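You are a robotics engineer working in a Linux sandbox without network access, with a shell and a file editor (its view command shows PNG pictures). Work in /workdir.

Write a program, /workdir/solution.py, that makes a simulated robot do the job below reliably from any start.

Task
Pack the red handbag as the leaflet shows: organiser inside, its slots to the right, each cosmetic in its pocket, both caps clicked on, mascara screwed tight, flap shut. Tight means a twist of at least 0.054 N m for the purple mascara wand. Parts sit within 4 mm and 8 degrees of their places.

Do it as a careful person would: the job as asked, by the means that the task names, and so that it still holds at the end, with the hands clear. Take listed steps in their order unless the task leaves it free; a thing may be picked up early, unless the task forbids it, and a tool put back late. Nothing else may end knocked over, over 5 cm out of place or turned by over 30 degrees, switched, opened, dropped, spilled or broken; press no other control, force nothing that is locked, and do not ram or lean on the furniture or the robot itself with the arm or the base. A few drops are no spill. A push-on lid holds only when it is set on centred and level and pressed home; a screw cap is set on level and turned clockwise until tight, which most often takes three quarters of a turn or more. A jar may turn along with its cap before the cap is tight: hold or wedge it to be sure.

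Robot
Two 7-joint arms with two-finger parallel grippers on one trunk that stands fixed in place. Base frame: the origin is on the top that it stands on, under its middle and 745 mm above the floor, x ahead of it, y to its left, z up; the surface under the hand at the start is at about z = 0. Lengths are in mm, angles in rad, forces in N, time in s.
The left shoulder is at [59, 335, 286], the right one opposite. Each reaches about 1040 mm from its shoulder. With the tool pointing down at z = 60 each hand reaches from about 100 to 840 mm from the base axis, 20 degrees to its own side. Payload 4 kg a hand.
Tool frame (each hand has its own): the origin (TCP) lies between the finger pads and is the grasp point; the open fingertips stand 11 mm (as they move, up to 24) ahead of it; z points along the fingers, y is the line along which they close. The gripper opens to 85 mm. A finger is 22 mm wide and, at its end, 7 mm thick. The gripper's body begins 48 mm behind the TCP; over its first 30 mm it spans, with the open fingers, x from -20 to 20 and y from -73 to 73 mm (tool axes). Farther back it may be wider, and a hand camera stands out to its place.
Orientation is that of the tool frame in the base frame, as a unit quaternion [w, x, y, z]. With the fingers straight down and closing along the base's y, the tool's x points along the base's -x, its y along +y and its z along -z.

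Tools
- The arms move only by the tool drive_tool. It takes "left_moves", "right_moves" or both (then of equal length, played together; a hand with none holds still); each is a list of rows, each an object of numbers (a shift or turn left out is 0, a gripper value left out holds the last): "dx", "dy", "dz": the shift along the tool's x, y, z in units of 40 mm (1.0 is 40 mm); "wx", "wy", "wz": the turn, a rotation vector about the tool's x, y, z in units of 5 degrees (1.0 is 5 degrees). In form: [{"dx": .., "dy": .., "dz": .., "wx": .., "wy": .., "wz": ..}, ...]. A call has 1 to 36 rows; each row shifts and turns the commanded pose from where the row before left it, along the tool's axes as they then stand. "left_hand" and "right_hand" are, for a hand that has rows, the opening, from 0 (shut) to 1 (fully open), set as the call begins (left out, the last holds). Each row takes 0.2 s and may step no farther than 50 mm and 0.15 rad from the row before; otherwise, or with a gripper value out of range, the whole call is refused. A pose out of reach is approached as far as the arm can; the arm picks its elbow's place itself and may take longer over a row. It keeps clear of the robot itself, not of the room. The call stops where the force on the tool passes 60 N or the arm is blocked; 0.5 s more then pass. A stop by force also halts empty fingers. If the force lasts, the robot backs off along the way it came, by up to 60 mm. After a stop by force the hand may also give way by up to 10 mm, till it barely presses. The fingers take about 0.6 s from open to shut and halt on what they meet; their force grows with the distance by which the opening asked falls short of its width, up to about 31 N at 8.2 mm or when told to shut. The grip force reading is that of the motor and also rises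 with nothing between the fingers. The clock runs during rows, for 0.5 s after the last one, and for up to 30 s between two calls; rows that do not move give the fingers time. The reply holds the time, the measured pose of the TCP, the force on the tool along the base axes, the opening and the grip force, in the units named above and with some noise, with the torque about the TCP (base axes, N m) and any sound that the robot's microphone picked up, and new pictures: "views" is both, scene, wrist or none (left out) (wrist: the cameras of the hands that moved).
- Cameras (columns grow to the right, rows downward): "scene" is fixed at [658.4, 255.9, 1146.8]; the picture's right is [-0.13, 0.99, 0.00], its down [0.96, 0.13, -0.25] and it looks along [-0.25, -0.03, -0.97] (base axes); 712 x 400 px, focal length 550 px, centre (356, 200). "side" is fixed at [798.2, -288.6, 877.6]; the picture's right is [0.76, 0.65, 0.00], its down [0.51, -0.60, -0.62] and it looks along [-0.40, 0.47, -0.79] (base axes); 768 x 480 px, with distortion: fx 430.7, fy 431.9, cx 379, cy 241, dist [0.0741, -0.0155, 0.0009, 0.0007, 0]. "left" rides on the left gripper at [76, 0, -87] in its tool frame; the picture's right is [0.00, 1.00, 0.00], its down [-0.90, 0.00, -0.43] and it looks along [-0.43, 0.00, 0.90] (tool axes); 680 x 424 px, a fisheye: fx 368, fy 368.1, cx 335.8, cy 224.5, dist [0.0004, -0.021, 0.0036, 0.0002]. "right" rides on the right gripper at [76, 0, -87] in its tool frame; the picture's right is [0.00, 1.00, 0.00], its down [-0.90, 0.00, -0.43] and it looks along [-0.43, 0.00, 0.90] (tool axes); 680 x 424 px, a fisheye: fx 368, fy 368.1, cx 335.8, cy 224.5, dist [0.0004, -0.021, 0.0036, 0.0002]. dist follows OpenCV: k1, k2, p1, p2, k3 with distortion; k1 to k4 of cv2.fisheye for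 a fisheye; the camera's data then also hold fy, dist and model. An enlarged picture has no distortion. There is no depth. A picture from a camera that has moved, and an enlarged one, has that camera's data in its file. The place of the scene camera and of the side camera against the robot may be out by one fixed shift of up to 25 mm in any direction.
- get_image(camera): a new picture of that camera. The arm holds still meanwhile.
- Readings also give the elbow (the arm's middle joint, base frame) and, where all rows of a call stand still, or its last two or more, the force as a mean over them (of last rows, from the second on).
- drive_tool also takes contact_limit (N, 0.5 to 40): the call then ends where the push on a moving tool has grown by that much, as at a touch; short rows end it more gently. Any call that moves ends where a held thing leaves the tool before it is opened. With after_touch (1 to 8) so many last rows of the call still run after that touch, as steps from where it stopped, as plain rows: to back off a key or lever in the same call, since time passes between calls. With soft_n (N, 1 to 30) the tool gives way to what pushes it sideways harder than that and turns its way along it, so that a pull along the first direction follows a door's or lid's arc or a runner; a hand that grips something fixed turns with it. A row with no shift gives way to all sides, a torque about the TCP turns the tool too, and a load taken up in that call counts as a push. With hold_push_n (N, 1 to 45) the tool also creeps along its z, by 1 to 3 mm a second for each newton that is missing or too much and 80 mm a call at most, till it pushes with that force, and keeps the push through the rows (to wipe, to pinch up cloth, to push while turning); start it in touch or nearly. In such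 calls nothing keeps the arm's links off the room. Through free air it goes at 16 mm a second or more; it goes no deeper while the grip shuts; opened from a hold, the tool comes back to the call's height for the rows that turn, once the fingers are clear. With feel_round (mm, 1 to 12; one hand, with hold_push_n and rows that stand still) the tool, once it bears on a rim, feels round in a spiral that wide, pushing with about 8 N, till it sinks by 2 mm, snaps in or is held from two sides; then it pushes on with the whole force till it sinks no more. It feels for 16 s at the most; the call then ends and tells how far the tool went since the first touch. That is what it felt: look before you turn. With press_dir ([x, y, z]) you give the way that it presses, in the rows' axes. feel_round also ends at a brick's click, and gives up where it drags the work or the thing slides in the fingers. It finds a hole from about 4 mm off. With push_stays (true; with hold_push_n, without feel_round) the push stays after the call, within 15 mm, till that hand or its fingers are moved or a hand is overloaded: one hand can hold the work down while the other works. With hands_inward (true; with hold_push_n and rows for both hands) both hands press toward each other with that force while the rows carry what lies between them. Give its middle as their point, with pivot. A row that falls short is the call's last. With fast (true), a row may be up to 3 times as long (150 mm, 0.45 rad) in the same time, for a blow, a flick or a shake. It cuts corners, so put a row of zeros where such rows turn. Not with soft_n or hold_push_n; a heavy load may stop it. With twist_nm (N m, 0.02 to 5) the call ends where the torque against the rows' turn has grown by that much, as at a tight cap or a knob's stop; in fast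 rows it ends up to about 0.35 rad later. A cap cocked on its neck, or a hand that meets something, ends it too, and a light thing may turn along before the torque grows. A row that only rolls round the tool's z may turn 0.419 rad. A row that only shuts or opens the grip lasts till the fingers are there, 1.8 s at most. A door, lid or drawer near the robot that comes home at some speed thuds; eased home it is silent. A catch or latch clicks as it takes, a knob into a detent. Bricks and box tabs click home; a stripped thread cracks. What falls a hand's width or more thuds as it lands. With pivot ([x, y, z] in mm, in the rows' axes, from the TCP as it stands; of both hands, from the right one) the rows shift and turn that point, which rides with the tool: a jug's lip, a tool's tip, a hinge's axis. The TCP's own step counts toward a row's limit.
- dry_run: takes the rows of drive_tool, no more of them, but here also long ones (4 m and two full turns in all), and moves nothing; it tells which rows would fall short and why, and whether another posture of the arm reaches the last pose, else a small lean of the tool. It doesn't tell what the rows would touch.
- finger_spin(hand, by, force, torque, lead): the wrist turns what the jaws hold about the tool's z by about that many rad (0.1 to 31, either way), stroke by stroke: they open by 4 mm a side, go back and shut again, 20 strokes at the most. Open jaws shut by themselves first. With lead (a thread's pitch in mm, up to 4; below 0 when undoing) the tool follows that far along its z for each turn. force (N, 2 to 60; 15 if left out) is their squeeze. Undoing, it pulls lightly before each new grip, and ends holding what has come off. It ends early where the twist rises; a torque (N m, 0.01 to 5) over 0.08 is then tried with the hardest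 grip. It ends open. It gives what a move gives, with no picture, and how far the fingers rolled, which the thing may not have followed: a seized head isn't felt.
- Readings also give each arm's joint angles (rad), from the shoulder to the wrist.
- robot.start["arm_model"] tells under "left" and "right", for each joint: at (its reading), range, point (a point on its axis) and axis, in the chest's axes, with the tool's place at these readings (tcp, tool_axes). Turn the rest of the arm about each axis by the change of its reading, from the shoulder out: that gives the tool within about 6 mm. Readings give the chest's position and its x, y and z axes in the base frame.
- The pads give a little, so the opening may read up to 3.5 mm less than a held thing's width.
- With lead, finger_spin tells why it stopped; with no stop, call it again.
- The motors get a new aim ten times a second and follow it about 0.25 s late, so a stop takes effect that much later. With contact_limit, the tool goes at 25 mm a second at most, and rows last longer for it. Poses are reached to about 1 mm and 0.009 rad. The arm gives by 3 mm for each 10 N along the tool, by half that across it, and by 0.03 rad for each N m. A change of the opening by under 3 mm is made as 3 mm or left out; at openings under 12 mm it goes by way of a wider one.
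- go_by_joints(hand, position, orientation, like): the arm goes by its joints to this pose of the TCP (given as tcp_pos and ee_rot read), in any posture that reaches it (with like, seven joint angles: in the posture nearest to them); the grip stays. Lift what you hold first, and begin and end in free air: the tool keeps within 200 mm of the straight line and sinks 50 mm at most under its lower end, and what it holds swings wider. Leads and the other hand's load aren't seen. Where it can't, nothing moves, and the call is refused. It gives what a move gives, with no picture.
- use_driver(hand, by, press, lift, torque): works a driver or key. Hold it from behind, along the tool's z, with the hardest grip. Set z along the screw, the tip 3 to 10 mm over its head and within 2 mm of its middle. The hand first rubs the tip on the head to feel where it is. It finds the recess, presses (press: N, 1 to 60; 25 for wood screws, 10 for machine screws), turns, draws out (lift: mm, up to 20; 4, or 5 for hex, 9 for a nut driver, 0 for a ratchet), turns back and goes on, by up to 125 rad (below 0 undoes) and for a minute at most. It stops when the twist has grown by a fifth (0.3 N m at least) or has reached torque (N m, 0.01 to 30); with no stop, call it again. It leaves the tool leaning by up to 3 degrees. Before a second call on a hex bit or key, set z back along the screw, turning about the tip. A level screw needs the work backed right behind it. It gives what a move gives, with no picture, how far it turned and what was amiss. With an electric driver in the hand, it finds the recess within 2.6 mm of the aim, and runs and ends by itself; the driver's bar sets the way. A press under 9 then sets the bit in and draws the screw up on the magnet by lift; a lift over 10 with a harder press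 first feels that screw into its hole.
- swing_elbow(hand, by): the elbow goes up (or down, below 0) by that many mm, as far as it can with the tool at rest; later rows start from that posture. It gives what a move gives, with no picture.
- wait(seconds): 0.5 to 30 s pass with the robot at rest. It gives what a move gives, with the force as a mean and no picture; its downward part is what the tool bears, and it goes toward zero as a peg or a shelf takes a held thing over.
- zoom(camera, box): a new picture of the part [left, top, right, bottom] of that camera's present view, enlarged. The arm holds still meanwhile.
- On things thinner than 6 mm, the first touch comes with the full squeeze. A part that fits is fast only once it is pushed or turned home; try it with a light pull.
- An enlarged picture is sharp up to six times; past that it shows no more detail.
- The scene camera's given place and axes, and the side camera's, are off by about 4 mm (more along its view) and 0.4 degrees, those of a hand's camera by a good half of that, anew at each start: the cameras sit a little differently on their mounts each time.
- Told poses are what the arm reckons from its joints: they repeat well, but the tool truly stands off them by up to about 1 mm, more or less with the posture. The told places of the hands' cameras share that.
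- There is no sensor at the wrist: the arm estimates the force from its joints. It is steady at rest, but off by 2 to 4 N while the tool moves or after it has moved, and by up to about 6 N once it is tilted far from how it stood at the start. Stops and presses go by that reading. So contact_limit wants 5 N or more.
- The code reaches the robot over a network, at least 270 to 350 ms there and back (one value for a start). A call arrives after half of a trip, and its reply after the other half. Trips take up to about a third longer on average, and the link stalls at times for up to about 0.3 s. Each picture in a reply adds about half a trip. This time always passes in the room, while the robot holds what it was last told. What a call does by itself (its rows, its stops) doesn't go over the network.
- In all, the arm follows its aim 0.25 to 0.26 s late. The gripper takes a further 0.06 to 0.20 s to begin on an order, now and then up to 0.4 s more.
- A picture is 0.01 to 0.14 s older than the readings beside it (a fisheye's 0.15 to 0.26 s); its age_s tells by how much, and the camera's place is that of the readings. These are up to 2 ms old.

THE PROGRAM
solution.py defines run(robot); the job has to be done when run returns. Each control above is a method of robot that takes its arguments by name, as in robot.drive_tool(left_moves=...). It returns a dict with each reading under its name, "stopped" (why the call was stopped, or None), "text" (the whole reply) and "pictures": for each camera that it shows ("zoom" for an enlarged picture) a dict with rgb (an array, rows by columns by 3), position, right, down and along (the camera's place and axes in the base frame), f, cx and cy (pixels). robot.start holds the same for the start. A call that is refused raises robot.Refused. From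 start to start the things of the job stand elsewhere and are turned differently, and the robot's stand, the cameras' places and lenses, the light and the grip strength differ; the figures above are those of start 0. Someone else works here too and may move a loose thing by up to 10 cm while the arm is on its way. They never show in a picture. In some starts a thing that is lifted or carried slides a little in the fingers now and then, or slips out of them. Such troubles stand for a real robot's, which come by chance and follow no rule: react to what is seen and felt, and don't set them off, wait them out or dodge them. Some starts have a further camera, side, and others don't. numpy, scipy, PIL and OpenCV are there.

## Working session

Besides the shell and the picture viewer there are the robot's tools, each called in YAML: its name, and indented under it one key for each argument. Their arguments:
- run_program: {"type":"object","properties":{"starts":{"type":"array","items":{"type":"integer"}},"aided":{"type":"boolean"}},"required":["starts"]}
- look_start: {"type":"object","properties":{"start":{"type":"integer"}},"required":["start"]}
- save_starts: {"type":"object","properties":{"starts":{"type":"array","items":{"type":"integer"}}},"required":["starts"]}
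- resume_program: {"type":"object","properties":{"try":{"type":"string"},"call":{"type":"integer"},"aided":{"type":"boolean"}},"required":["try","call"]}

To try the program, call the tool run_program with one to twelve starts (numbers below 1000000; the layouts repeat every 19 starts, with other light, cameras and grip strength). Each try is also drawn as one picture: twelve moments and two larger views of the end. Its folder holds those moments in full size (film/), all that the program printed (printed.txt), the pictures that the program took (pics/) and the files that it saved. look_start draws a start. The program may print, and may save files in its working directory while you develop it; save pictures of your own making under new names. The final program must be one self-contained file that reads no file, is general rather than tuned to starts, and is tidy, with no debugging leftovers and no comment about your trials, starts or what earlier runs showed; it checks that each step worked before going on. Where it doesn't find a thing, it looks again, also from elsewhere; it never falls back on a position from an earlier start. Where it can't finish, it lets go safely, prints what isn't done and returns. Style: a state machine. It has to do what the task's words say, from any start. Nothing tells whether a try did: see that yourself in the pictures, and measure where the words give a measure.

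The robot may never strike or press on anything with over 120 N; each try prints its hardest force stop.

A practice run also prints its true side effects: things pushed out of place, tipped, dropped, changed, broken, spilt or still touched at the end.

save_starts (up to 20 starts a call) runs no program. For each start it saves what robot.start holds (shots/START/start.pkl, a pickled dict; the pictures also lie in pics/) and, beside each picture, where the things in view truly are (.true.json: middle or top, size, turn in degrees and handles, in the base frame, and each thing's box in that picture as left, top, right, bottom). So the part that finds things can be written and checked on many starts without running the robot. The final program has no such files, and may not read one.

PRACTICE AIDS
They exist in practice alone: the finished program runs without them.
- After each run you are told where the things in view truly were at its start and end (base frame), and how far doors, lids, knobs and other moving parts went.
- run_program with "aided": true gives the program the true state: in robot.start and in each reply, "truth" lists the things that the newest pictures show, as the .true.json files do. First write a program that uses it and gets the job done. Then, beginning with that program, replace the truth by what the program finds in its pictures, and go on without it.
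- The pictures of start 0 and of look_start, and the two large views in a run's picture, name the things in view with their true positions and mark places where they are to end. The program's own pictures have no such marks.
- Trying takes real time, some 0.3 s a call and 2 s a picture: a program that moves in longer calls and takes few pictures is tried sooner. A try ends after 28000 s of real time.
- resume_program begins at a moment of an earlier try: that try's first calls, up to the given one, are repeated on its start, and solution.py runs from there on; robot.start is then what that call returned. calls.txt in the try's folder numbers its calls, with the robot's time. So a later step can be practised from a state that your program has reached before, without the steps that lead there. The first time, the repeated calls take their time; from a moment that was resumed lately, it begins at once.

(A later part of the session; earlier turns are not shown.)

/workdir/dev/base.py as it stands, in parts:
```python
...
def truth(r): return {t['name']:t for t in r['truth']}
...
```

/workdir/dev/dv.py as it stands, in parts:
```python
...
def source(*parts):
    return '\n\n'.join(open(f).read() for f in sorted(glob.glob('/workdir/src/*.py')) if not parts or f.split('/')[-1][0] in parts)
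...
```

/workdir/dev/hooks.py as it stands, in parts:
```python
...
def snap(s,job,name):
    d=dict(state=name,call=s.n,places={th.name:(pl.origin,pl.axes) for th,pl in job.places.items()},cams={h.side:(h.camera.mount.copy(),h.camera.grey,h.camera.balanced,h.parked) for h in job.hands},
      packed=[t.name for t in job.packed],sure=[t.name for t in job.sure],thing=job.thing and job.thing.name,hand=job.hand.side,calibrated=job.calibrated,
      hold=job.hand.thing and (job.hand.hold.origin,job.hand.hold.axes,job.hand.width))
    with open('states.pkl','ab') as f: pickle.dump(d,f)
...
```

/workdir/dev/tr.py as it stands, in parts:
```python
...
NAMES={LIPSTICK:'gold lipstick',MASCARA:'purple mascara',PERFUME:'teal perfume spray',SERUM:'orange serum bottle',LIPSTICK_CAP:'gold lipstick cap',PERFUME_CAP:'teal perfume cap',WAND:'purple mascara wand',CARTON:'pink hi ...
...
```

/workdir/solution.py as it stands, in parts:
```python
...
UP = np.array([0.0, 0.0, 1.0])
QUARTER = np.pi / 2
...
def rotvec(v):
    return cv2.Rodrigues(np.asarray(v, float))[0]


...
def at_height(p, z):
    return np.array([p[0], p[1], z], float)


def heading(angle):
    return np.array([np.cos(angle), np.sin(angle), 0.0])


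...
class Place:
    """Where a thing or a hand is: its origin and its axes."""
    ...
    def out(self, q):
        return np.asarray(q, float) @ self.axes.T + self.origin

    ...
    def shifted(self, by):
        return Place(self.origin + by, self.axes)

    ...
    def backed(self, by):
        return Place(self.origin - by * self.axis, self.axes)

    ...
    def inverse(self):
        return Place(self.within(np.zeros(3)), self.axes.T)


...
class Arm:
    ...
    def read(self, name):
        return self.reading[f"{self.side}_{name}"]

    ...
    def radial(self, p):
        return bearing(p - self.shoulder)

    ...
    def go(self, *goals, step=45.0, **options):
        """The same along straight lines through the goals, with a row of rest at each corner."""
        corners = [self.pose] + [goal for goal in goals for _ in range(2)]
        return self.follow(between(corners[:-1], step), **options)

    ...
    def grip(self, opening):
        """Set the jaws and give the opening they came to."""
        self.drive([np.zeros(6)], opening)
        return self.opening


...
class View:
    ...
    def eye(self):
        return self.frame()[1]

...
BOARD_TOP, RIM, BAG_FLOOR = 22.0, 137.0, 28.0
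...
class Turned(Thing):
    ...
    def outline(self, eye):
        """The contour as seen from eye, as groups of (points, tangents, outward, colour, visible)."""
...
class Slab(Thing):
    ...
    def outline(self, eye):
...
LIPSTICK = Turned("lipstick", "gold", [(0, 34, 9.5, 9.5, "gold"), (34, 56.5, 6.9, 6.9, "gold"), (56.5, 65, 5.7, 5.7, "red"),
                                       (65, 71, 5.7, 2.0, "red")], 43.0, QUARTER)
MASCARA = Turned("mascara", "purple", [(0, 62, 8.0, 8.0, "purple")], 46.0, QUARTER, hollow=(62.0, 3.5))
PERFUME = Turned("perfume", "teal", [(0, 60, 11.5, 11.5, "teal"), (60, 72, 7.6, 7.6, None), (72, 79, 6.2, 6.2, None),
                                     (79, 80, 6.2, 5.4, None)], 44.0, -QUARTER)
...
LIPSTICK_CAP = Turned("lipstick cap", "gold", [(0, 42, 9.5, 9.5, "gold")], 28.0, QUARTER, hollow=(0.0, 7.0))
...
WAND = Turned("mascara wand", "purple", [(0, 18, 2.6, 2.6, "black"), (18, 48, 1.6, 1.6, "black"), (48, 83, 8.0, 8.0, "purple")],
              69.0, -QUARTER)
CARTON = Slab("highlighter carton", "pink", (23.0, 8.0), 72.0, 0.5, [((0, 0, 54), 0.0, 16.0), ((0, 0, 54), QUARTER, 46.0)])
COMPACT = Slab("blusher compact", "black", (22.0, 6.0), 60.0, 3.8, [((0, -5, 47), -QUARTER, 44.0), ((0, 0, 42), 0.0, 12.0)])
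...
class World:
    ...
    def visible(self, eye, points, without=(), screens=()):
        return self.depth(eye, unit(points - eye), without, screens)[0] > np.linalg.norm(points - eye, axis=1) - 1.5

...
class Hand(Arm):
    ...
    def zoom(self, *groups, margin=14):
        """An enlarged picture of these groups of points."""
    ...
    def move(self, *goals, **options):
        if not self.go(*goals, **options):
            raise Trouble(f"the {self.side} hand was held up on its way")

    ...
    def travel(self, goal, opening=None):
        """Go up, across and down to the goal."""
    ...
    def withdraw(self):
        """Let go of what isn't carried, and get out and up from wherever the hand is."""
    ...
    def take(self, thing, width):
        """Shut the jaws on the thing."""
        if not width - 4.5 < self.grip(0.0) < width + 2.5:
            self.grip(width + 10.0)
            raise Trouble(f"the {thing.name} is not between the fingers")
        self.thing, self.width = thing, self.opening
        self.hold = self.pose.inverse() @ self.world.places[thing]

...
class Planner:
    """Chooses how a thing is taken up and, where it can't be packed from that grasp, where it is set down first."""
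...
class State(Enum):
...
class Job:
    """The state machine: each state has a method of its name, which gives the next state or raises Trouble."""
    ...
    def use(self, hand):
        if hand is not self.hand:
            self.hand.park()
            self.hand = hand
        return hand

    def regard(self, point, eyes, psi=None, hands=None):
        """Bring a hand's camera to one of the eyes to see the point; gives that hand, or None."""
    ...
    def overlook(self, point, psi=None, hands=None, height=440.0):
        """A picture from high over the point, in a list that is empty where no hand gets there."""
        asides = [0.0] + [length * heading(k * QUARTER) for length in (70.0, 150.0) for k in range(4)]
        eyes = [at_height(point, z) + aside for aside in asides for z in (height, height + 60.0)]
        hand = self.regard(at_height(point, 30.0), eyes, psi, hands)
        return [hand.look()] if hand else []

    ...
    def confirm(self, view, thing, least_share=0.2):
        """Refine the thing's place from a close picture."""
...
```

View /workdir/my/a.png

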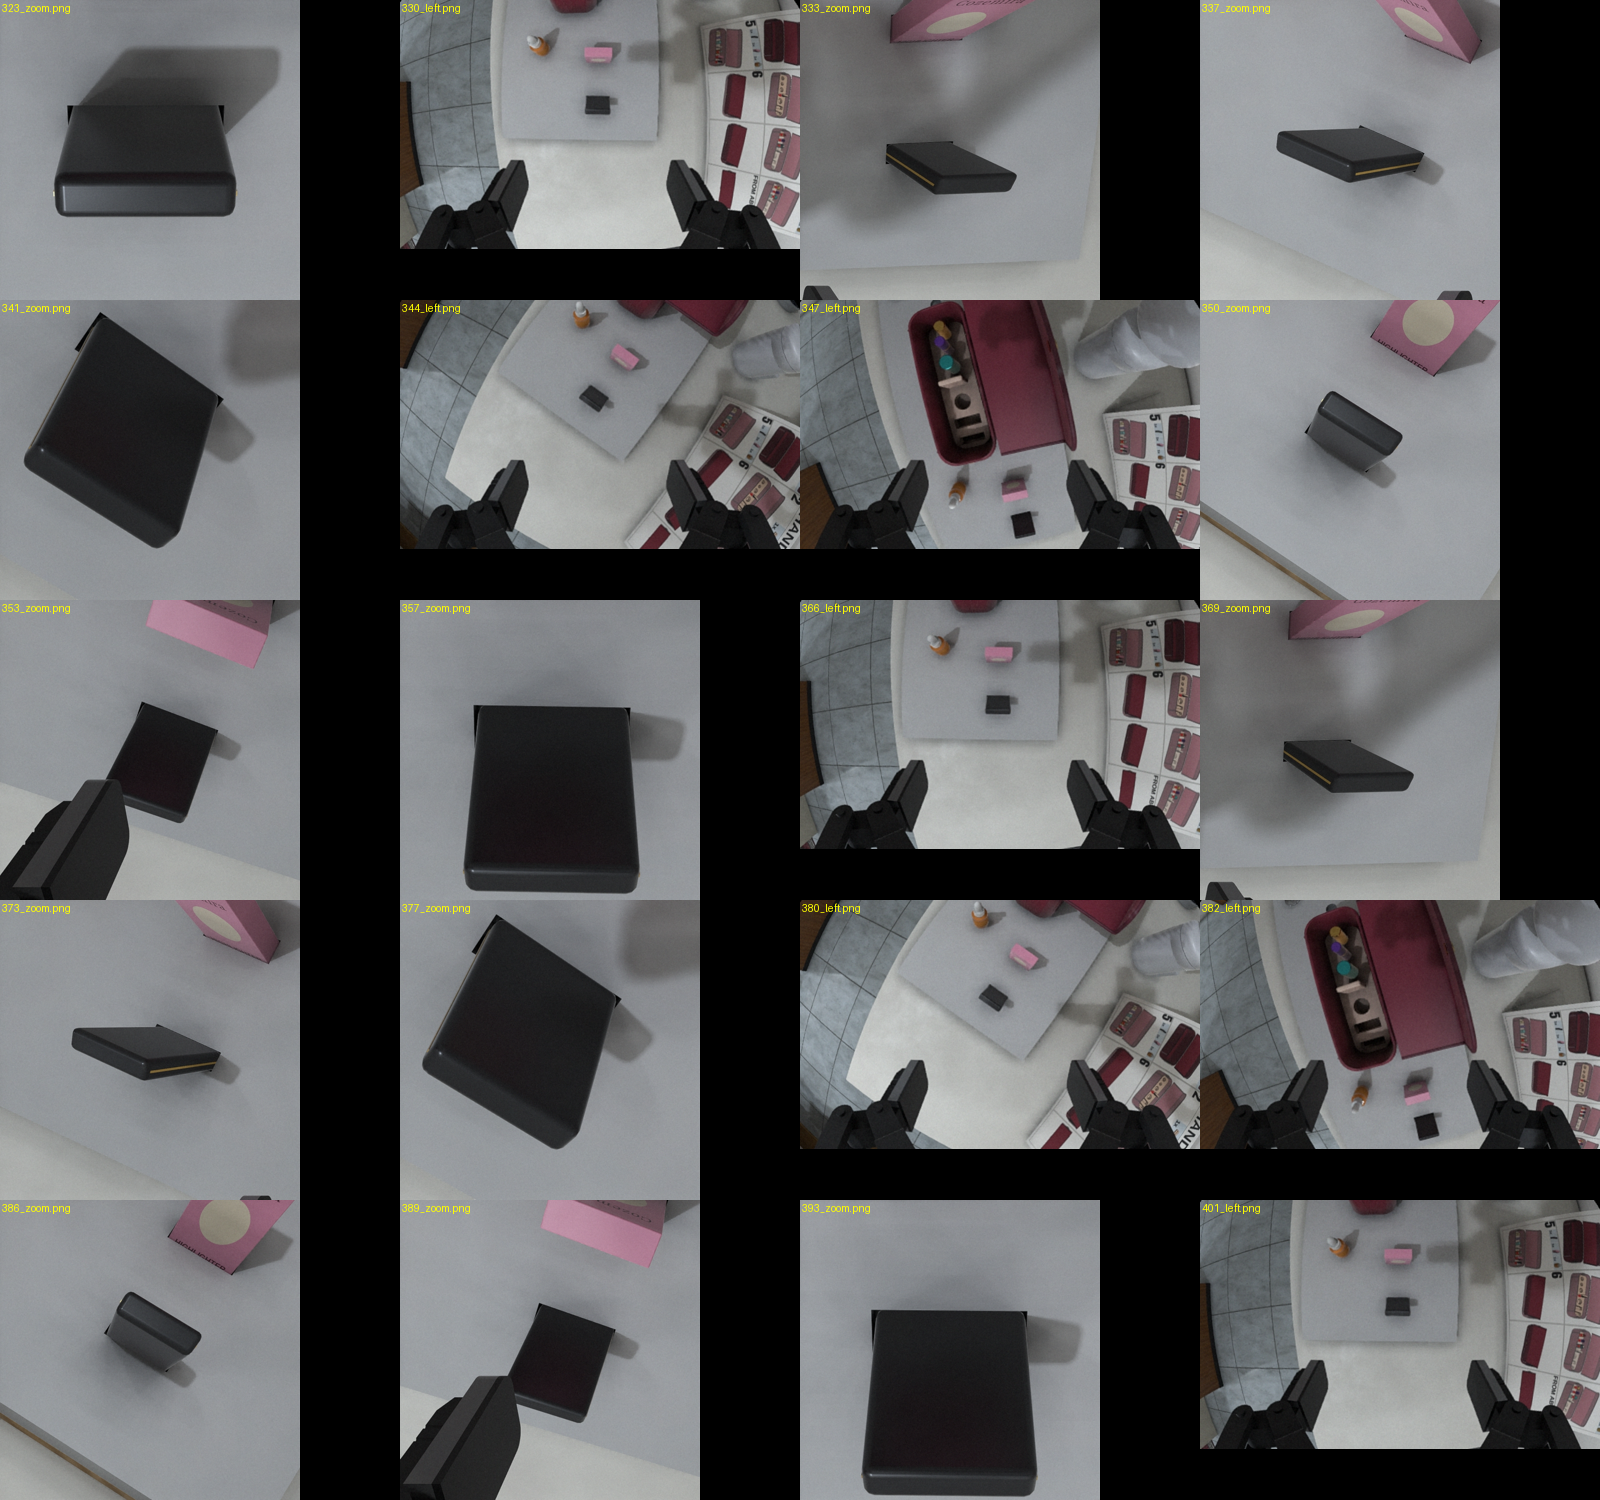

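```bash
cd /workdir && grep -H "slipped" runs/*/printed.txt | sed 's/runs\///; s/\/printed.txt//' | awk '{print}' | cut -c1-120 | tail -80; cat dev/hooks.py dev/sol_dev.py dev/sol_chaos.py; cat /tmp/mkres.sh; cat dev/dv.py
```

```text
049_start4:insert: the mascara wand slipped
049_start4:insert: the blusher compact slipped
049_start96:insert: the perfume slipped
049_start96:insert: the mascara slipped
049_start96:insert: the blusher compact slipped
049_start96:insert: the highlighter carton slipped
055_start109:insert: the lipstick slipped
055_start109:insert: the perfume cap slipped
055_start109:insert: the mascara wand slipped
055_start113:grasp: the perfume slipped out of the fingers
055_start113:insert: the mascara slipped
055_start113:insert: the perfume cap slipped
055_start113:insert: the mascara wand slipped
055_start113:insert: the blusher compact slipped
055_start113:insert: the highlighter carton slipped
055_start113:insert: the serum slipped
055_start132:grasp: the organiser slipped out of the fingers
055_start132:insert: the mascara slipped
055_start132:set_down: the mascara slipped out of the fingers
055_start132:insert: the perfume cap slipped
055_start132:grasp: the lipstick cap slipped out of the fingers
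055_start132:insert: the mascara wand slipped
055_start132:insert: the blusher compact slipped
055_start3:insert: the perfume slipped
055_start3:insert: the mascara slipped
055_start3:insert: the perfume cap slipped
055_start3:insert: the mascara wand slipped
055_start3:insert: the blusher compact slipped
055_start3:insert: the highlighter carton slipped
055_start3:insert: the serum slipped
055_start4:insert: the organiser slipped
055_start4:insert: the mascara slipped
055_start4:insert: the mascara wand slipped
055_start4:insert: the blusher compact slipped
055_start4:insert: the highlighter carton slipped
055_start4:insert: the serum slipped
055_start96:insert: the perfume slipped
055_start96:grasp: the mascara slipped out of the fingers
055_start96:insert: the mascara slipped
055_start96:insert: the blusher compact slipped
055_start96:set_down: the blusher compact slipped out of the fingers
055_start96:insert: the highlighter carton slipped
055_start96:insert: the serum slipped
057_start153:grasp: the lipstick slipped out of the fingers
057_start160:grasp: the organiser slipped out of the fingers
061_start168:insert: the perfume slipped
061_start169:insert: the organiser slipped
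061_start169:insert: the perfume slipped
061_start169:insert: the mascara slipped
061_start169:insert: the lipstick slipped
061_start169:set_down: the lipstick slipped out of the fingers
061_start169:insert: the perfume cap slipped
061_start169:insert: the highlighter carton slipped
061_start169:insert: the serum slipped
061_start170:insert: the organiser slipped
061_start170:insert: the perfume slipped
061_start170:insert: the mascara slipped
061_start170:insert: the lipstick slipped
061_start170:insert: the perfume cap slipped
061_start170:insert: the mascara wand slipped
061_start171:insert: the highlighter carton slipped
061_start172:insert: the perfume cap slipped
061_start172:insert: the lipstick cap slipped
061_start172:insert: the mascara wand slipped
061_start172:insert: the highlighter carton slipped
061_start172:insert: the serum slipped
061_start173:insert: the perfume slipped
061_start173:insert: the mascara wand slipped
061_start173:insert: the highlighter carton slipped
061_start174:insert: the perfume slipped
061_start174:insert: the perfume cap slipped
061_start174:insert: the highlighter carton slipped
061_start174:insert: the serum slipped
061_start175:insert: the mascara wand slipped
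061_start175:insert: the blusher compact slipped
061_start175:insert: the highlighter carton slipped
062_start178:grasp: the serum slipped out of the fingers
062_start187:grasp: the organiser slipped out of the fingers
066_start196:grasp: the blusher compact slipped out of the fingers
066_start198:grasp: the blusher compact slipped out of the fingers
"""dev only: run the job with logging"""
import sys; sys.path.insert(0,'/workdir/dev')
import time,traceback
exec(open('/workdir/dev/tr.py').read())
def wrap_log(cls,name,fmt):
    f=getattr(cls,name)
    def g(self,*a,**k):
        t0=time.process_time(); r=f(self,*a,**k); m=fmt(self,r,*a,**k)
        if m: log('   ',name,m,'(%.1fs)'%(time.process_time()-t0))
        return r
    setattr(cls,name,g)
DEPTH=[0]
def quiet(cls,name):
    f=getattr(cls,name)
    def g(self,*a,**k):
        DEPTH[0]+=1
        try: return f(self,*a,**k)
        finally: DEPTH[0]-=1
    setattr(cls,name,g)
ROBOT=[None]; OV=[0]
def tr(th):
    t=ROBOT[0].truth.get(NAMES.get(th)) if ROBOT[0] else None
    return '' if not t else 'TRUE %s %s t%s'%(t['centre'],t['yaw'],t['tilt'])
def draw(W,view,pairs,tag):
    g=[]
    for th,pl in pairs: g+=W.outline(th,pl,view,True)
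    im=overlay(view,g); cv2.putText(im,tag,(5,20),0,.6,(0,255,255),2); cv2.imwrite('ov%03d.jpg'%OV[0],im); OV[0]+=1
    return 'ov%03d'%(OV[0]-1)
for n in ('search','oriented'): quiet(World,n)
quiet(Planner,'plan')
wrap_log(World,'search',lambda W,r,views,th,*a,**k:'%s -> %s %.2f %s'%(th.name,show(th,r[0]),r[1],tr(th)))
wrap_log(World,'refit',lambda W,r,views,th,g,*a,**k:None if DEPTH[0] else '%s share %.2f moved %s %s %s'%(show(th,r[0]),r[1],(r[0].origin-g.origin).round(1),tr(th),draw(W,views[-1],[(th,r[0])],'%s %.2f'%(th.name,r[1])) if views else ''))
wrap_log(World,'borne_out',lambda W,r,views,th,*a,**k:None if DEPTH[0] else '%s %.2f'%(th.name,r))
wrap_log(World,'hollowness',lambda W,r,view,th,pl:'%s %s %s'%(th.name,r,draw(W,view,[(th,pl)],'hollow')))
def plan_text(P,r,th,pl,*a,**k):
    if DEPTH[0]: return
    if r is None: return 'none'
    return '%s %s cost %.2f direct %s tcp %s psi %.0f axis %s open %.0f out %d landing %s'%(th.name,r.hand.side,r.cost,r.direct,r.pose.origin.round(),np.degrees(r.pose.psi),r.pose.axis.round(2),r.opening,len(r.way_out),show(th,r.landing))
wrap_log(Planner,'plan',plan_text)
def terr(h,th,old):
    t=ROBOT[0].truth.get(NAMES.get(th))
    if not t: return ''
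    e=h.pose.within(t['centre'])-old.out(th.middle)
    return '%s true-old(tool) %s tilt %s'%('SLID' if np.linalg.norm(e)>3.2 or 2<t['tilt']<45 else '',e.round(1),t['tilt'])
_ch=Hand.check_hold
def check_hold(self,view):
    old=self.hold; t0=time.process_time(); _ch(self,view); th=self.thing; pl=self.pose@self.hold
    sh=self.world.fit([view],th,pl,self.pose,[.01,0,0,0,0,0],(.6,))[1]; ag=self.world.borne_out([view],th,pl,0.) if 0 else self.world.agreement(self.world.patches([view],th,pl),pl,0.)
    log('    hold',th.name,'shift',(self.hold.origin-old.origin).round(1),'turn',np.degrees(unrot(self.hold.axes@old.axes.T)).round(1),'share %.2f agree %.2f'%(sh,ag),terr(self,th,old),draw(self.world,view,[(th,pl)],'hold'),'(%.1fs)'%(time.process_time()-t0))
Hand.check_hold=check_hold
def state_hook(name):
    f=getattr(Job,name)
    def g(self):
        log('==',name.upper(),self.thing and self.thing.name,'call',ROBOT[0].n,'t',ROBOT[0].last['t'])
        ROBOT[0].snap(self,name)
        if STOP and STOP(self,name): raise SystemExit
        try: return f(self)
        except Trouble as e: log('!! TROUBLE',e); raise
    setattr(Job,name,g)
STOP=None
for st in State:
    if st is not State.END: state_hook(st.name.lower())
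def snap(s,job,name):
    d=dict(state=name,call=s.n,places={th.name:(pl.origin,pl.axes) for th,pl in job.places.items()},cams={h.side:(h.camera.mount.copy(),h.camera.grey,h.camera.balanced,h.parked) for h in job.hands},
      packed=[t.name for t in job.packed],sure=[t.name for t in job.sure],thing=job.thing and job.thing.name,hand=job.hand.side,calibrated=job.calibrated,
      hold=job.hand.thing and (job.hand.hold.origin,job.hand.hold.axes,job.hand.width))
    with open('states.pkl','ab') as f: pickle.dump(d,f)
Log.snap=snap
def dev_run(robot):
    pickle.dump({k:v for k,v in robot.start.items()},open('start.pkl','wb')); robot=ROBOT[0]=Log(robot)
    try: Job(robot).run()
    except SystemExit: pass
    except Exception: log(traceback.format_exc()); print(traceback.format_exc()[-900:])
    log('END t',robot.last['t'],'calls',robot.n,'cpu %.0f'%time.process_time())
def restore(robot,run,start,call=None,state=None):
    """a Job as it stood at the last snapshot at or before the call"""
    robot=ROBOT[0]=Log(robot); now=robot.start
    f=folder(run,start)+'/start.pkl'
    robot.start=pickle.load(open(f if os.path.exists(f) else '/workdir/shots/%d/start.pkl'%start,'rb'))
    J=Job(robot); d=[x for x in states(run,start) if x['call']<=call and state in(None,x['state'])][-1]
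    for n,(o,a) in d['places'].items():
        if n in ALL: J.places[ALL[n]]=Place(o,a)
    H={h.side:h for h in J.hands}
    for k,h in H.items():
        h.camera.mount,h.camera.grey,h.camera.balanced,h.parked=d['cams'][k]; h.reading=now
    J.packed=[ALL[n] for n in d['packed']]; J.sure={ALL[n] for n in d['sure']}; J.thing=ALL.get(d['thing']); J.hand=H[d['hand']]; J.calibrated=d['calibrated']
    if d['hold']:
        J.hand.thing=J.thing; J.hand.hold=Place(*d['hold'][:2]); J.hand.width=d['hold'][2]; J.plan=Grasp(None,0,0,True)
    robot.n=call; robot.last=now
    return J
def rel(J):
    J.hand.look(); T=ROBOT[0].truth; w,t=T['purple mascara wand'],T['purple mascara']
    return 'rel %d wand %s %s tube %s'%((t['yaw']-w['yaw'])%360,w['yaw'],w['foot_top_z'],t['yaw'])

_fo=Arm.follow
def follow(self,poses,*a,**k):
    j=np.array(self.read("joint angles")); n=ROBOT[0].n
    for pose in poses:
        for _ in range(3):
            tool,points,axes=self.forward(j); sl=np.r_[np.cross(axes,tool.origin-points).T/1000,axes.T]
            j=j+sl.T@np.linalg.solve(sl@sl.T+1e-4*np.eye(6),np.r_[(pose.origin-tool.origin)/1000,unrot(pose.axes@tool.axes.T)])
    r=_fo(self,poses,*a,**k); e=np.array(self.read('elbow'))
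    if r and ROBOT[0].n==n+1 and np.linalg.norm(points[3]-e)>40: log('    ELBOW sim',points[3].round(),j,'real',self.read('joint angles'))
    if self.behind(e)>120: log('    BEHIND',round(self.behind(e)))
    return r
Arm.follow=follow

_fo2=Arm.follow
def follow2(self,poses,*a,**k):
    if BAG in self.world.places and LEAFLET in self.world.places:
        pts=np.concatenate([self.bulk(o) for o in (self.opening,k.get('opening')) if o is not None])
        sw=np.concatenate([p.out(pts) for p in between([self.pose]+list(poses),8.0)])
        q=self.world.places[BAG].within(sw); d=min(s.distance(q).min() for s in BAG.solids[1:])
        if d<12 and 'contact_limit' not in k: log('    NEAR flap %.0f'%d)
        if len(poses)>6 and np.linalg.norm((poses[-1].origin-self.pose.origin)[:2])>60:
            for (th,_),c in zip(self.world.others([self.thing]),self.world.clearances(sw,[self.thing],10.)):
                if c<10: log('    NEAR',th.name,'%.0f'%c)
    return _fo2(self,poses,*a,**k)
Arm.follow=follow2
exec(open('/workdir/dev/hooks.py').read())
run=dev_run
exec(open('/workdir/dev/hooks.py').read())
_ins=Job.insert
DONE=set(); RNG=[None]
def insert(self):
    th,h=self.thing,self.hand
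    if RNG[0] is None: RNG[0]=np.random.default_rng(int(abs(self.robot.start['pictures']['scene']['position'][0])*1000)+SEED)
    r=RNG[0]
    if th not in DONE and r.uniform()<ODDS.get(th,0.55):
        DONE.add(th)
        share=r.uniform(*SHARES); p=h.pose.origin; q=self.seat(th).origin
        goal=Place(at_height(p+(q-p)*share+r.normal(0,12,3),p[2]),h.pose.axes)
        if share<0.5 and self.world.in_bag(goal.origin): goal=h.pose
        if th is not ORGANISER: goal=Place(goal.origin-[0,0,30*(share<.25)],rotvec(heading(r.uniform(0,7))*0.3)@goal.axes)
        h.move(goal); h.thing=None; h.grip(h.width+25.); self.robot.wait(seconds=1.0)
        log('CHAOS dropped',th.name,'share %.2f'%share); print('CHAOS',th.name)
        raise Trouble(f"the {th.name} slipped")
    DONE.add(th)
    return _ins(self)
Job.insert=insert
SEED,SHARES,ODDS=5,(0.0,0.6),{WAND:.3,MASCARA:0.3,ORGANISER:0.15,LIPSTICK_CAP:0.2,PERFUME:.5,PERFUME_CAP:.3,LIPSTICK:.3,COMPACT:.3,CARTON:.3,SERUM:.4}
run=dev_run
#!/bin/bash
# run start call state
cat > /workdir/solution.py <<EOT
exec(open('/workdir/dev/hooks.py').read())
def run(robot):
    J=restore(robot,$1,$2,$3); J.face(J.places[BAG]) if not J.calibrated else None
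    J.calibrated=False; J.face(J.places[BAG]); J.calibrated=True
    Job.survey=lambda self: State.$4
    ${5:-pass}
    try: J.run()
    except SystemExit: pass
    except Exception: print(traceback.format_exc()[-900:])
EOT
"""dev helpers: wraps robot to log calls"""
import sys,pickle,numpy as np,glob,os
np.set_printoptions(precision=2,suppress=True,linewidth=220)
def extra(r):
    keep=[l for l in r['text'].split('\n') if not l.startswith(('t:','left_','right_','chest','left joints','right joints','stops so far'))]
    return ' | '.join(keep)
def log(*a):
    with open('log.txt','a') as f: print(*a,file=f)
class Log:
    def __init__(s,robot,verbose=True):
        s.r=robot; s.start=dict(robot.start); s.Refused=robot.Refused; s.n=0; s.k=0; s.truth={}; s.v=verbose
        if 'arm_model' not in s.start: s.start['arm_model']=pickle.load(open('/workdir/shots/0/start.pkl','rb'))['arm_model']
        s.upd(robot.start); s.last=robot.start
    def upd(s,r):
        for t in r.get('truth') or []: s.truth[t['name']]=t
    def __getattr__(s,name):
        def f(**k):
            r=getattr(s.r,name)(**k); s.n+=1; s.upd(r)
            if 'left_tcp_pos' in r: s.last=r
            if name in('zoom','get_image'):
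                pic=dict(list(r['pictures'].values())[0]); pic['cam']=k['camera']; pic['truth']=r.get('truth'); pic['reading']={a:v for a,v in s.last.items() if a not in('pictures','truth','text')}
                import cv2
                pic['png']=cv2.imencode('.png',pic.pop('rgb'))[1]
                pickle.dump(pic,open('shot%03d.pkl'%s.k,'wb'))
                if s.v: log(' #%d shot %d'%(s.n,s.k),k['camera'],extra(r)[-80:] if 'heard' in r['text'] else '')
                s.k+=1
            elif s.v and name!='dry_run':
                h=k.get('hand') or ('right' if 'right_moves' in k else 'left')
                o={a:(round(v,2) if isinstance(v,float) else v) for a,v in k.items() if not a.endswith('_moves') and a not in('position','orientation','like','hand')}
                log(' #%d'%s.n,name[:5],h[0],len(k.get(h+'_moves',[])),o or '',r[h+'_tcp_pos'],'F',r[h+'_contact_force'],'op',r[h+'_opening'],'E',[round(v) for v in r[h+'_elbow']],r['stopped'] or '',extra(r),'t',r['t'])
            return r
        return f
def source(*parts):
    return '\n\n'.join(open(f).read() for f in sorted(glob.glob('/workdir/src/*.py')) if not parts or f.split('/')[-1][0] in parts)
def folder(run,start=None): return glob.glob('/workdir/runs/%03d_start%s'%(run,'*' if start is None else start))[0]
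def load(run,i,start=None):
    import cv2
    p=pickle.load(open(folder(run,start)+'/shot%03d.pkl'%i,'rb'))
    if 'png' in p: p['rgb']=cv2.imdecode(p.pop('png'),1)
    return p
def overlay(view,groups,s=1.0,gain=1.3):
    import cv2
    im=np.clip(255*(view.picture['rgb'][...,::-1]/255.)**(1/gain),0,255).astype(np.uint8)
    im=cv2.resize(im,None,fx=s,fy=s,interpolation=cv2.INTER_CUBIC if s>=1 else cv2.INTER_AREA)
    for g in groups:
        px=(view.project(g[0])+.5)*s-.5
        for (x,y),v in zip(px,g[4]):
            if abs(x)<5000 and abs(y)<5000 and v: cv2.circle(im,(int(x*16),int(y*16)),14,(0,255,0),-1,cv2.LINE_AA,4)
    return im
def sheet(ims,cols,out='/workdir/my/a.png'):
    import cv2
    h=max(i.shape[0] for i in ims); w=max(i.shape[1] for i in ims)
    I=[cv2.copyMakeBorder(i,0,h-i.shape[0],0,w-i.shape[1],0) for i in ims]
    while len(I)%cols: I.append(I[0]*0)
    cv2.imwrite(out,np.vstack([np.hstack(I[k:k+cols]) for k in range(0,len(I),cols)]))
```

```bash
cd /workdir && cat src/a_motion.py | sed -n 1,140p; sed -n '280,300p' runs/066_start198/calls.txt; cat /tmp/sub.py
```

```text
"""Packs the handbag as its leaflet shows. Lengths are in mm, angles in rad, forces in N."""
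from contextlib import suppress
from enum import Enum
from functools import cached_property, lru_cache
from itertools import product

import cv2
import numpy as np
from scipy.optimize import least_squares
from scipy.spatial.transform import Rotation

UP = np.array([0.0, 0.0, 1.0])
QUARTER = np.pi / 2


class Trouble(Exception):
    """A step did not work; the state machine decides whether to try it again."""


class Refusal(Trouble):
    """The robot refused a call, so nothing has moved."""


# ---------------------------------------------------------------- geometry

def rotvec(v):
    return cv2.Rodrigues(np.asarray(v, float))[0]


def unrot(matrix):
    return Rotation.from_matrix(matrix).as_rotvec()


def about_z(angle):
    c, s = np.cos(angle), np.sin(angle)
    return np.array([[c, -s, 0.0], [s, c, 0.0], [0.0, 0.0, 1.0]])


def wrap(angle):
    return (angle + np.pi) % (2 * np.pi) - np.pi


def unit(v):
    v = np.asarray(v, float)
    return v / (np.linalg.norm(v, axis=-1, keepdims=True) + 1e-12)


def at_height(p, z):
    return np.array([p[0], p[1], z], float)


def heading(angle):
    return np.array([np.cos(angle), np.sin(angle), 0.0])


def bearing(v):
    return float(np.arctan2(v[1], v[0]))


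def apart(p, q):
    return float(np.hypot(p[0] - q[0], p[1] - q[1]))


class Place:
    """Where a thing or a hand is: its origin and its axes."""

    def __init__(self, origin, axes=np.eye(3)):
        self.origin, self.axes = np.array(origin, float), np.array(axes, float)

    @classmethod
    def level(cls, p, yaw):
        return cls(p, about_z(yaw))

    @classmethod
    def hand(cls, p, psi, lean=0.0):
        """Fingers down, camera on the side psi; a positive lean swings the fingertips toward the camera."""
        return cls(p, about_z(psi) @ np.diag([1.0, -1.0, -1.0]) @ rotvec([0.0, lean, 0.0]))

    @property
    def yaw(self):
        return bearing(self.axes[:, 0])

    @property
    def psi(self):
        return bearing([-self.axes[1, 1], self.axes[0, 1]])

    @property
    def axis(self):
        return self.axes[:, 2]

    def out(self, q):
        return np.asarray(q, float) @ self.axes.T + self.origin

    def within(self, p):
        return (np.asarray(p, float) - self.origin) @ self.axes

    def shifted(self, by):
        return Place(self.origin + by, self.axes)

    def raised_to(self, z):
        return Place(at_height(self.origin, z), self.axes)

    def backed(self, by):
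        return Place(self.origin - by * self.axis, self.axes)

    def nudged(self, change):
        """Shifted, and turned about its origin, by amounts along its own axes."""
        return Place(self.out(change[:3]), self.axes @ rotvec(change[3:]))

    def __matmul__(self, inner):
        return Place(self.out(inner.origin), self.axes @ inner.axes)

    def inverse(self):
        return Place(self.within(np.zeros(3)), self.axes.T)


def between(corners, step=45.0):
    """Poses, a row apart, along the straight lines from the first of the corners through the others."""
    poses = []
    for start, goal in zip(corners, corners[1:]):
        way = start.inverse() @ goal
        turn = unrot(way.axes)
        count = int(np.ceil(max(np.linalg.norm(way.origin) / step, np.linalg.norm(turn) / min(0.145, 0.012 * step + 0.02), 1)))
        poses += [start.nudged(np.r_[way.origin, turn] * (k + 1) / count) for k in range(count)]
    return poses


def tip_reach(opening):
    """How far the fingertips stand ahead of the TCP at this opening."""
    return float(np.interp(opening, [0, 20, 40, 60, 85], [24.2, 23.8, 22.0, 18.6, 11.0]))


# ---------------------------------------------------------------- arms

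# The room behind the robot is not seen. So far behind its shoulder a joint may rest, may pass, and may ever come.
LEEWAY, LEEWAY_PASSING, LEEWAY_UTMOST = 110.0, 140.0, 170.0
# How the mast in the robot's middle leans back, and how far the arm has to stay from it.
MAST_LEAN, MAST_BERTH = 0.1, 95.0


280 539.0 s drive_tool
281 539.3 s zoom
282 542.2 s drive_tool
283 544.8 s drive_tool
284 546.7 s drive_tool
285 548.8 s drive_tool
286 551.1 s drive_tool
287 551.4 s get_image
288 554.6 s drive_tool
289 555.8 s drive_tool
290 556.1 s zoom
291 557.5 s drive_tool
292 560.4 s drive_tool
293 561.5 s drive_tool
294 561.8 s zoom
295 564.5 s drive_tool
296 567.1 s drive_tool
297 568.3 s drive_tool
298 568.6 s zoom
299 570.6 s drive_tool
300 572.7 s drive_tool
A,B,C,D,E,F=['/workdir/src/'+n for n in ('a_motion.py','b_view.py','c_models.py','d_world.py','e_hands.py','f_job.py')]
def sub(f,a,b,n=1):
    s=open(f).read(); assert s.count(a)>=1,(f,a); assert n==0 or s.count(a)==n,(f,a,s.count(a)); open(f,'w').write(s.replace(a,b))
def block(f,a,b,new):
    s=open(f).read(); i=s.index(a); j=s.index(b,i+1); open(f,'w').write(s[:i]+new+s[j:])
```

```bash
cd /workdir && cat dev/tr.py | head -40; cat > dev/sol_drop.py <<'E'
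exec(open('/workdir/dev/hooks.py').read())
import json
def choose(self):
    r=np.random.default_rng(int(abs(self.robot.start['pictures']['scene']['position'][0])*1000))
    wedge=MODE(r)
    for th in (COMPACT,CARTON,PERFUME,MASCARA,LIPSTICK,LIPSTICK_CAP,WAND):
        if th not in self.sure: continue
        try:
            self.thing=th; self.planner=Planner(self.world,self.hands)
            plan=self.planner.plan(th,self.places[th])
            if plan is None or not plan.direct: continue
            hand=self.use(plan.hand)
            hand.travel(plan.pose.backed(70),plan.opening)
            view=hand.zoom(self.outline(th),margin=25); self.confirm(view,th,0.2)
            pose=self.places[th]@plan.source.inverse()@plan.pose
            hand.move(pose.backed(30.),pose,step=10.); hand.take(th,plan.width)
            rest=self.places[th]; w=r.uniform()<wedge and th is not WAND
            if w:
                up=r.uniform(6,10.5); az=r.uniform(0,7)
                if isinstance(th,Slab): az=rest.yaw+QUARTER*r.choice([0,2,0,2,1,3])
                mouth=Place(at_height(rest.origin,BOARD_TOP)); ang=r.uniform(.15,.4)
                p1=pose.shifted(up*UP); p2=mouth@Place(0*UP,rotvec(ang*heading(az)))@mouth.inverse()@p1
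                hand.move(p1,step=5.); hand.go(p2,step=3.,contact_limit=8.)
            else:
                up=r.uniform(13,70); ang=abs(r.normal(0,.05))
                p1=pose.shifted(up*UP); hand.move(p1,Place(p1.origin+np.r_[r.normal(0,1.2,2),0],rotvec(ang*heading(r.uniform(0,7)))@p1.axes),step=15.)
            hand.thing=None; hand.grip(min(85,hand.width+40.)); self.robot.wait(seconds=1.0)
            hand.go(hand.pose.backed(70.),step=30.); hand.withdraw()
            k=self.robot.k
            self.overlook(rest.origin); t=self.robot.truth[NAMES[th]]
            c=np.array(t['centre'],float)
            rec=dict(thing=th.name,wedge=bool(w),up=round(up,1),ang=round(ang,2),centre=t['centre'],tilt=t['tilt'],yaw=t['yaw'],off=(c-rest.out(th.middle)).round(1).tolist(),shots=[k],call=self.robot.n)
            if 3<t['tilt']<84:
                self.places[th]=Place(c-th.middle,rest.axes)
                middle=c; axis=hand.radial(middle)+QUARTER
                for side in (axis,axis+np.pi):
                    eyes=[middle+d*(np.sin(s)*heading(side+a)+np.cos(s)*UP) for s in (0.6,0.35) for a in (0,-.45,.45,-.9,.9) for d in (290.,400.)]
                    eyes=[e for e in eyes if self.world.visible(e,self.outline(th)[1::2],[th]).mean()>.7]
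                    h=self.regard(middle,eyes)
                    if h: rec['shots'].append(self.robot.k); h.zoom(middle+(th.radius+35.)*np.r_[np.eye(3),-np.eye(3)])
            self.places.pop(th); self.robot.snap(self,'rec')
            if t['tilt']<45: self.places[th]=Place(c-th.middle,rest.axes)
            with open('drops.json','a') as f: print(json.dumps(rec),file=f)
            print(th.name[:9],'W' if w else '-',rec['up'],'tilt',t['tilt'],rec['off'])
        except Trouble as e:
            print('trouble',e); self.hand.thing=None; self.hand.grip(60.); self.hand.withdraw()
    return State.END
Job.choose=choose
MODE=lambda r:0.5
run=dev_run
E
cp dev/sol_drop.py solution.py
```

```text
import sys; sys.path.insert(0,'/workdir/dev')
from dv import *
exec(source(*globals().get('PARTS','abcdef')))
rad=np.radians
NAMES={LIPSTICK:'gold lipstick',MASCARA:'purple mascara',PERFUME:'teal perfume spray',SERUM:'orange serum bottle',LIPSTICK_CAP:'gold lipstick cap',PERFUME_CAP:'teal perfume cap',WAND:'purple mascara wand',CARTON:'pink highlighter carton',COMPACT:'black blusher compact',ORGANISER:'beige organiser',BAG:'red handbag',BOARD:'white work board',STAND:'steel wand stand'}
def true_places(T):
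    P={}
    for th,n in NAMES.items():
        t=T.get(n)
        if t and t['tilt']<30: P[th]=Place.level([*t['centre'][:2],0 if th is BAG else t['foot_top_z'][0]],rad(t['yaw']-90))
    return P
def tool_of(p):
    r=p['reading']; c=p['cam']; w,x,y,z=r[c+'_ee_rot']
    return Place(r[c+'_tcp_pos'],Rotation.from_quat([x,y,z,w]).as_matrix())
def view_of(p,cam): return View(p,cam,[(hand_shape(round(p['reading'][p['cam']+'_opening']),False),tool_of(p))])
def show(th,pl): return 'None' if pl is None else '%s %s %s'%(th.name,pl.out(th.middle).round(1),('LY %.0f'%np.degrees(bearing(pl.axis)) if lying(pl) else round(np.degrees(pl.yaw),1)))
def states(run,start=None):
    out=[]
    with open(folder(run,start)+'/states.pkl','rb') as f:
        while True:
            try: out.append(pickle.load(f))
            except EOFError: return out
ALL={t.name:t for t in [*NAMES,LEAFLET]}
def world_of(d):
    W=World([np.array([59,335,286.]),np.array([59,-335,286.])])
    for n,(o,a) in d['places'].items():
        if n in ALL: W.places[ALL[n]]=Place(o,a)
    return W
def cam_of(d,p):
    c=Camera(p); c.mount,c.grey,c.balanced,_=d['cams'][p['cam']]; return c
```

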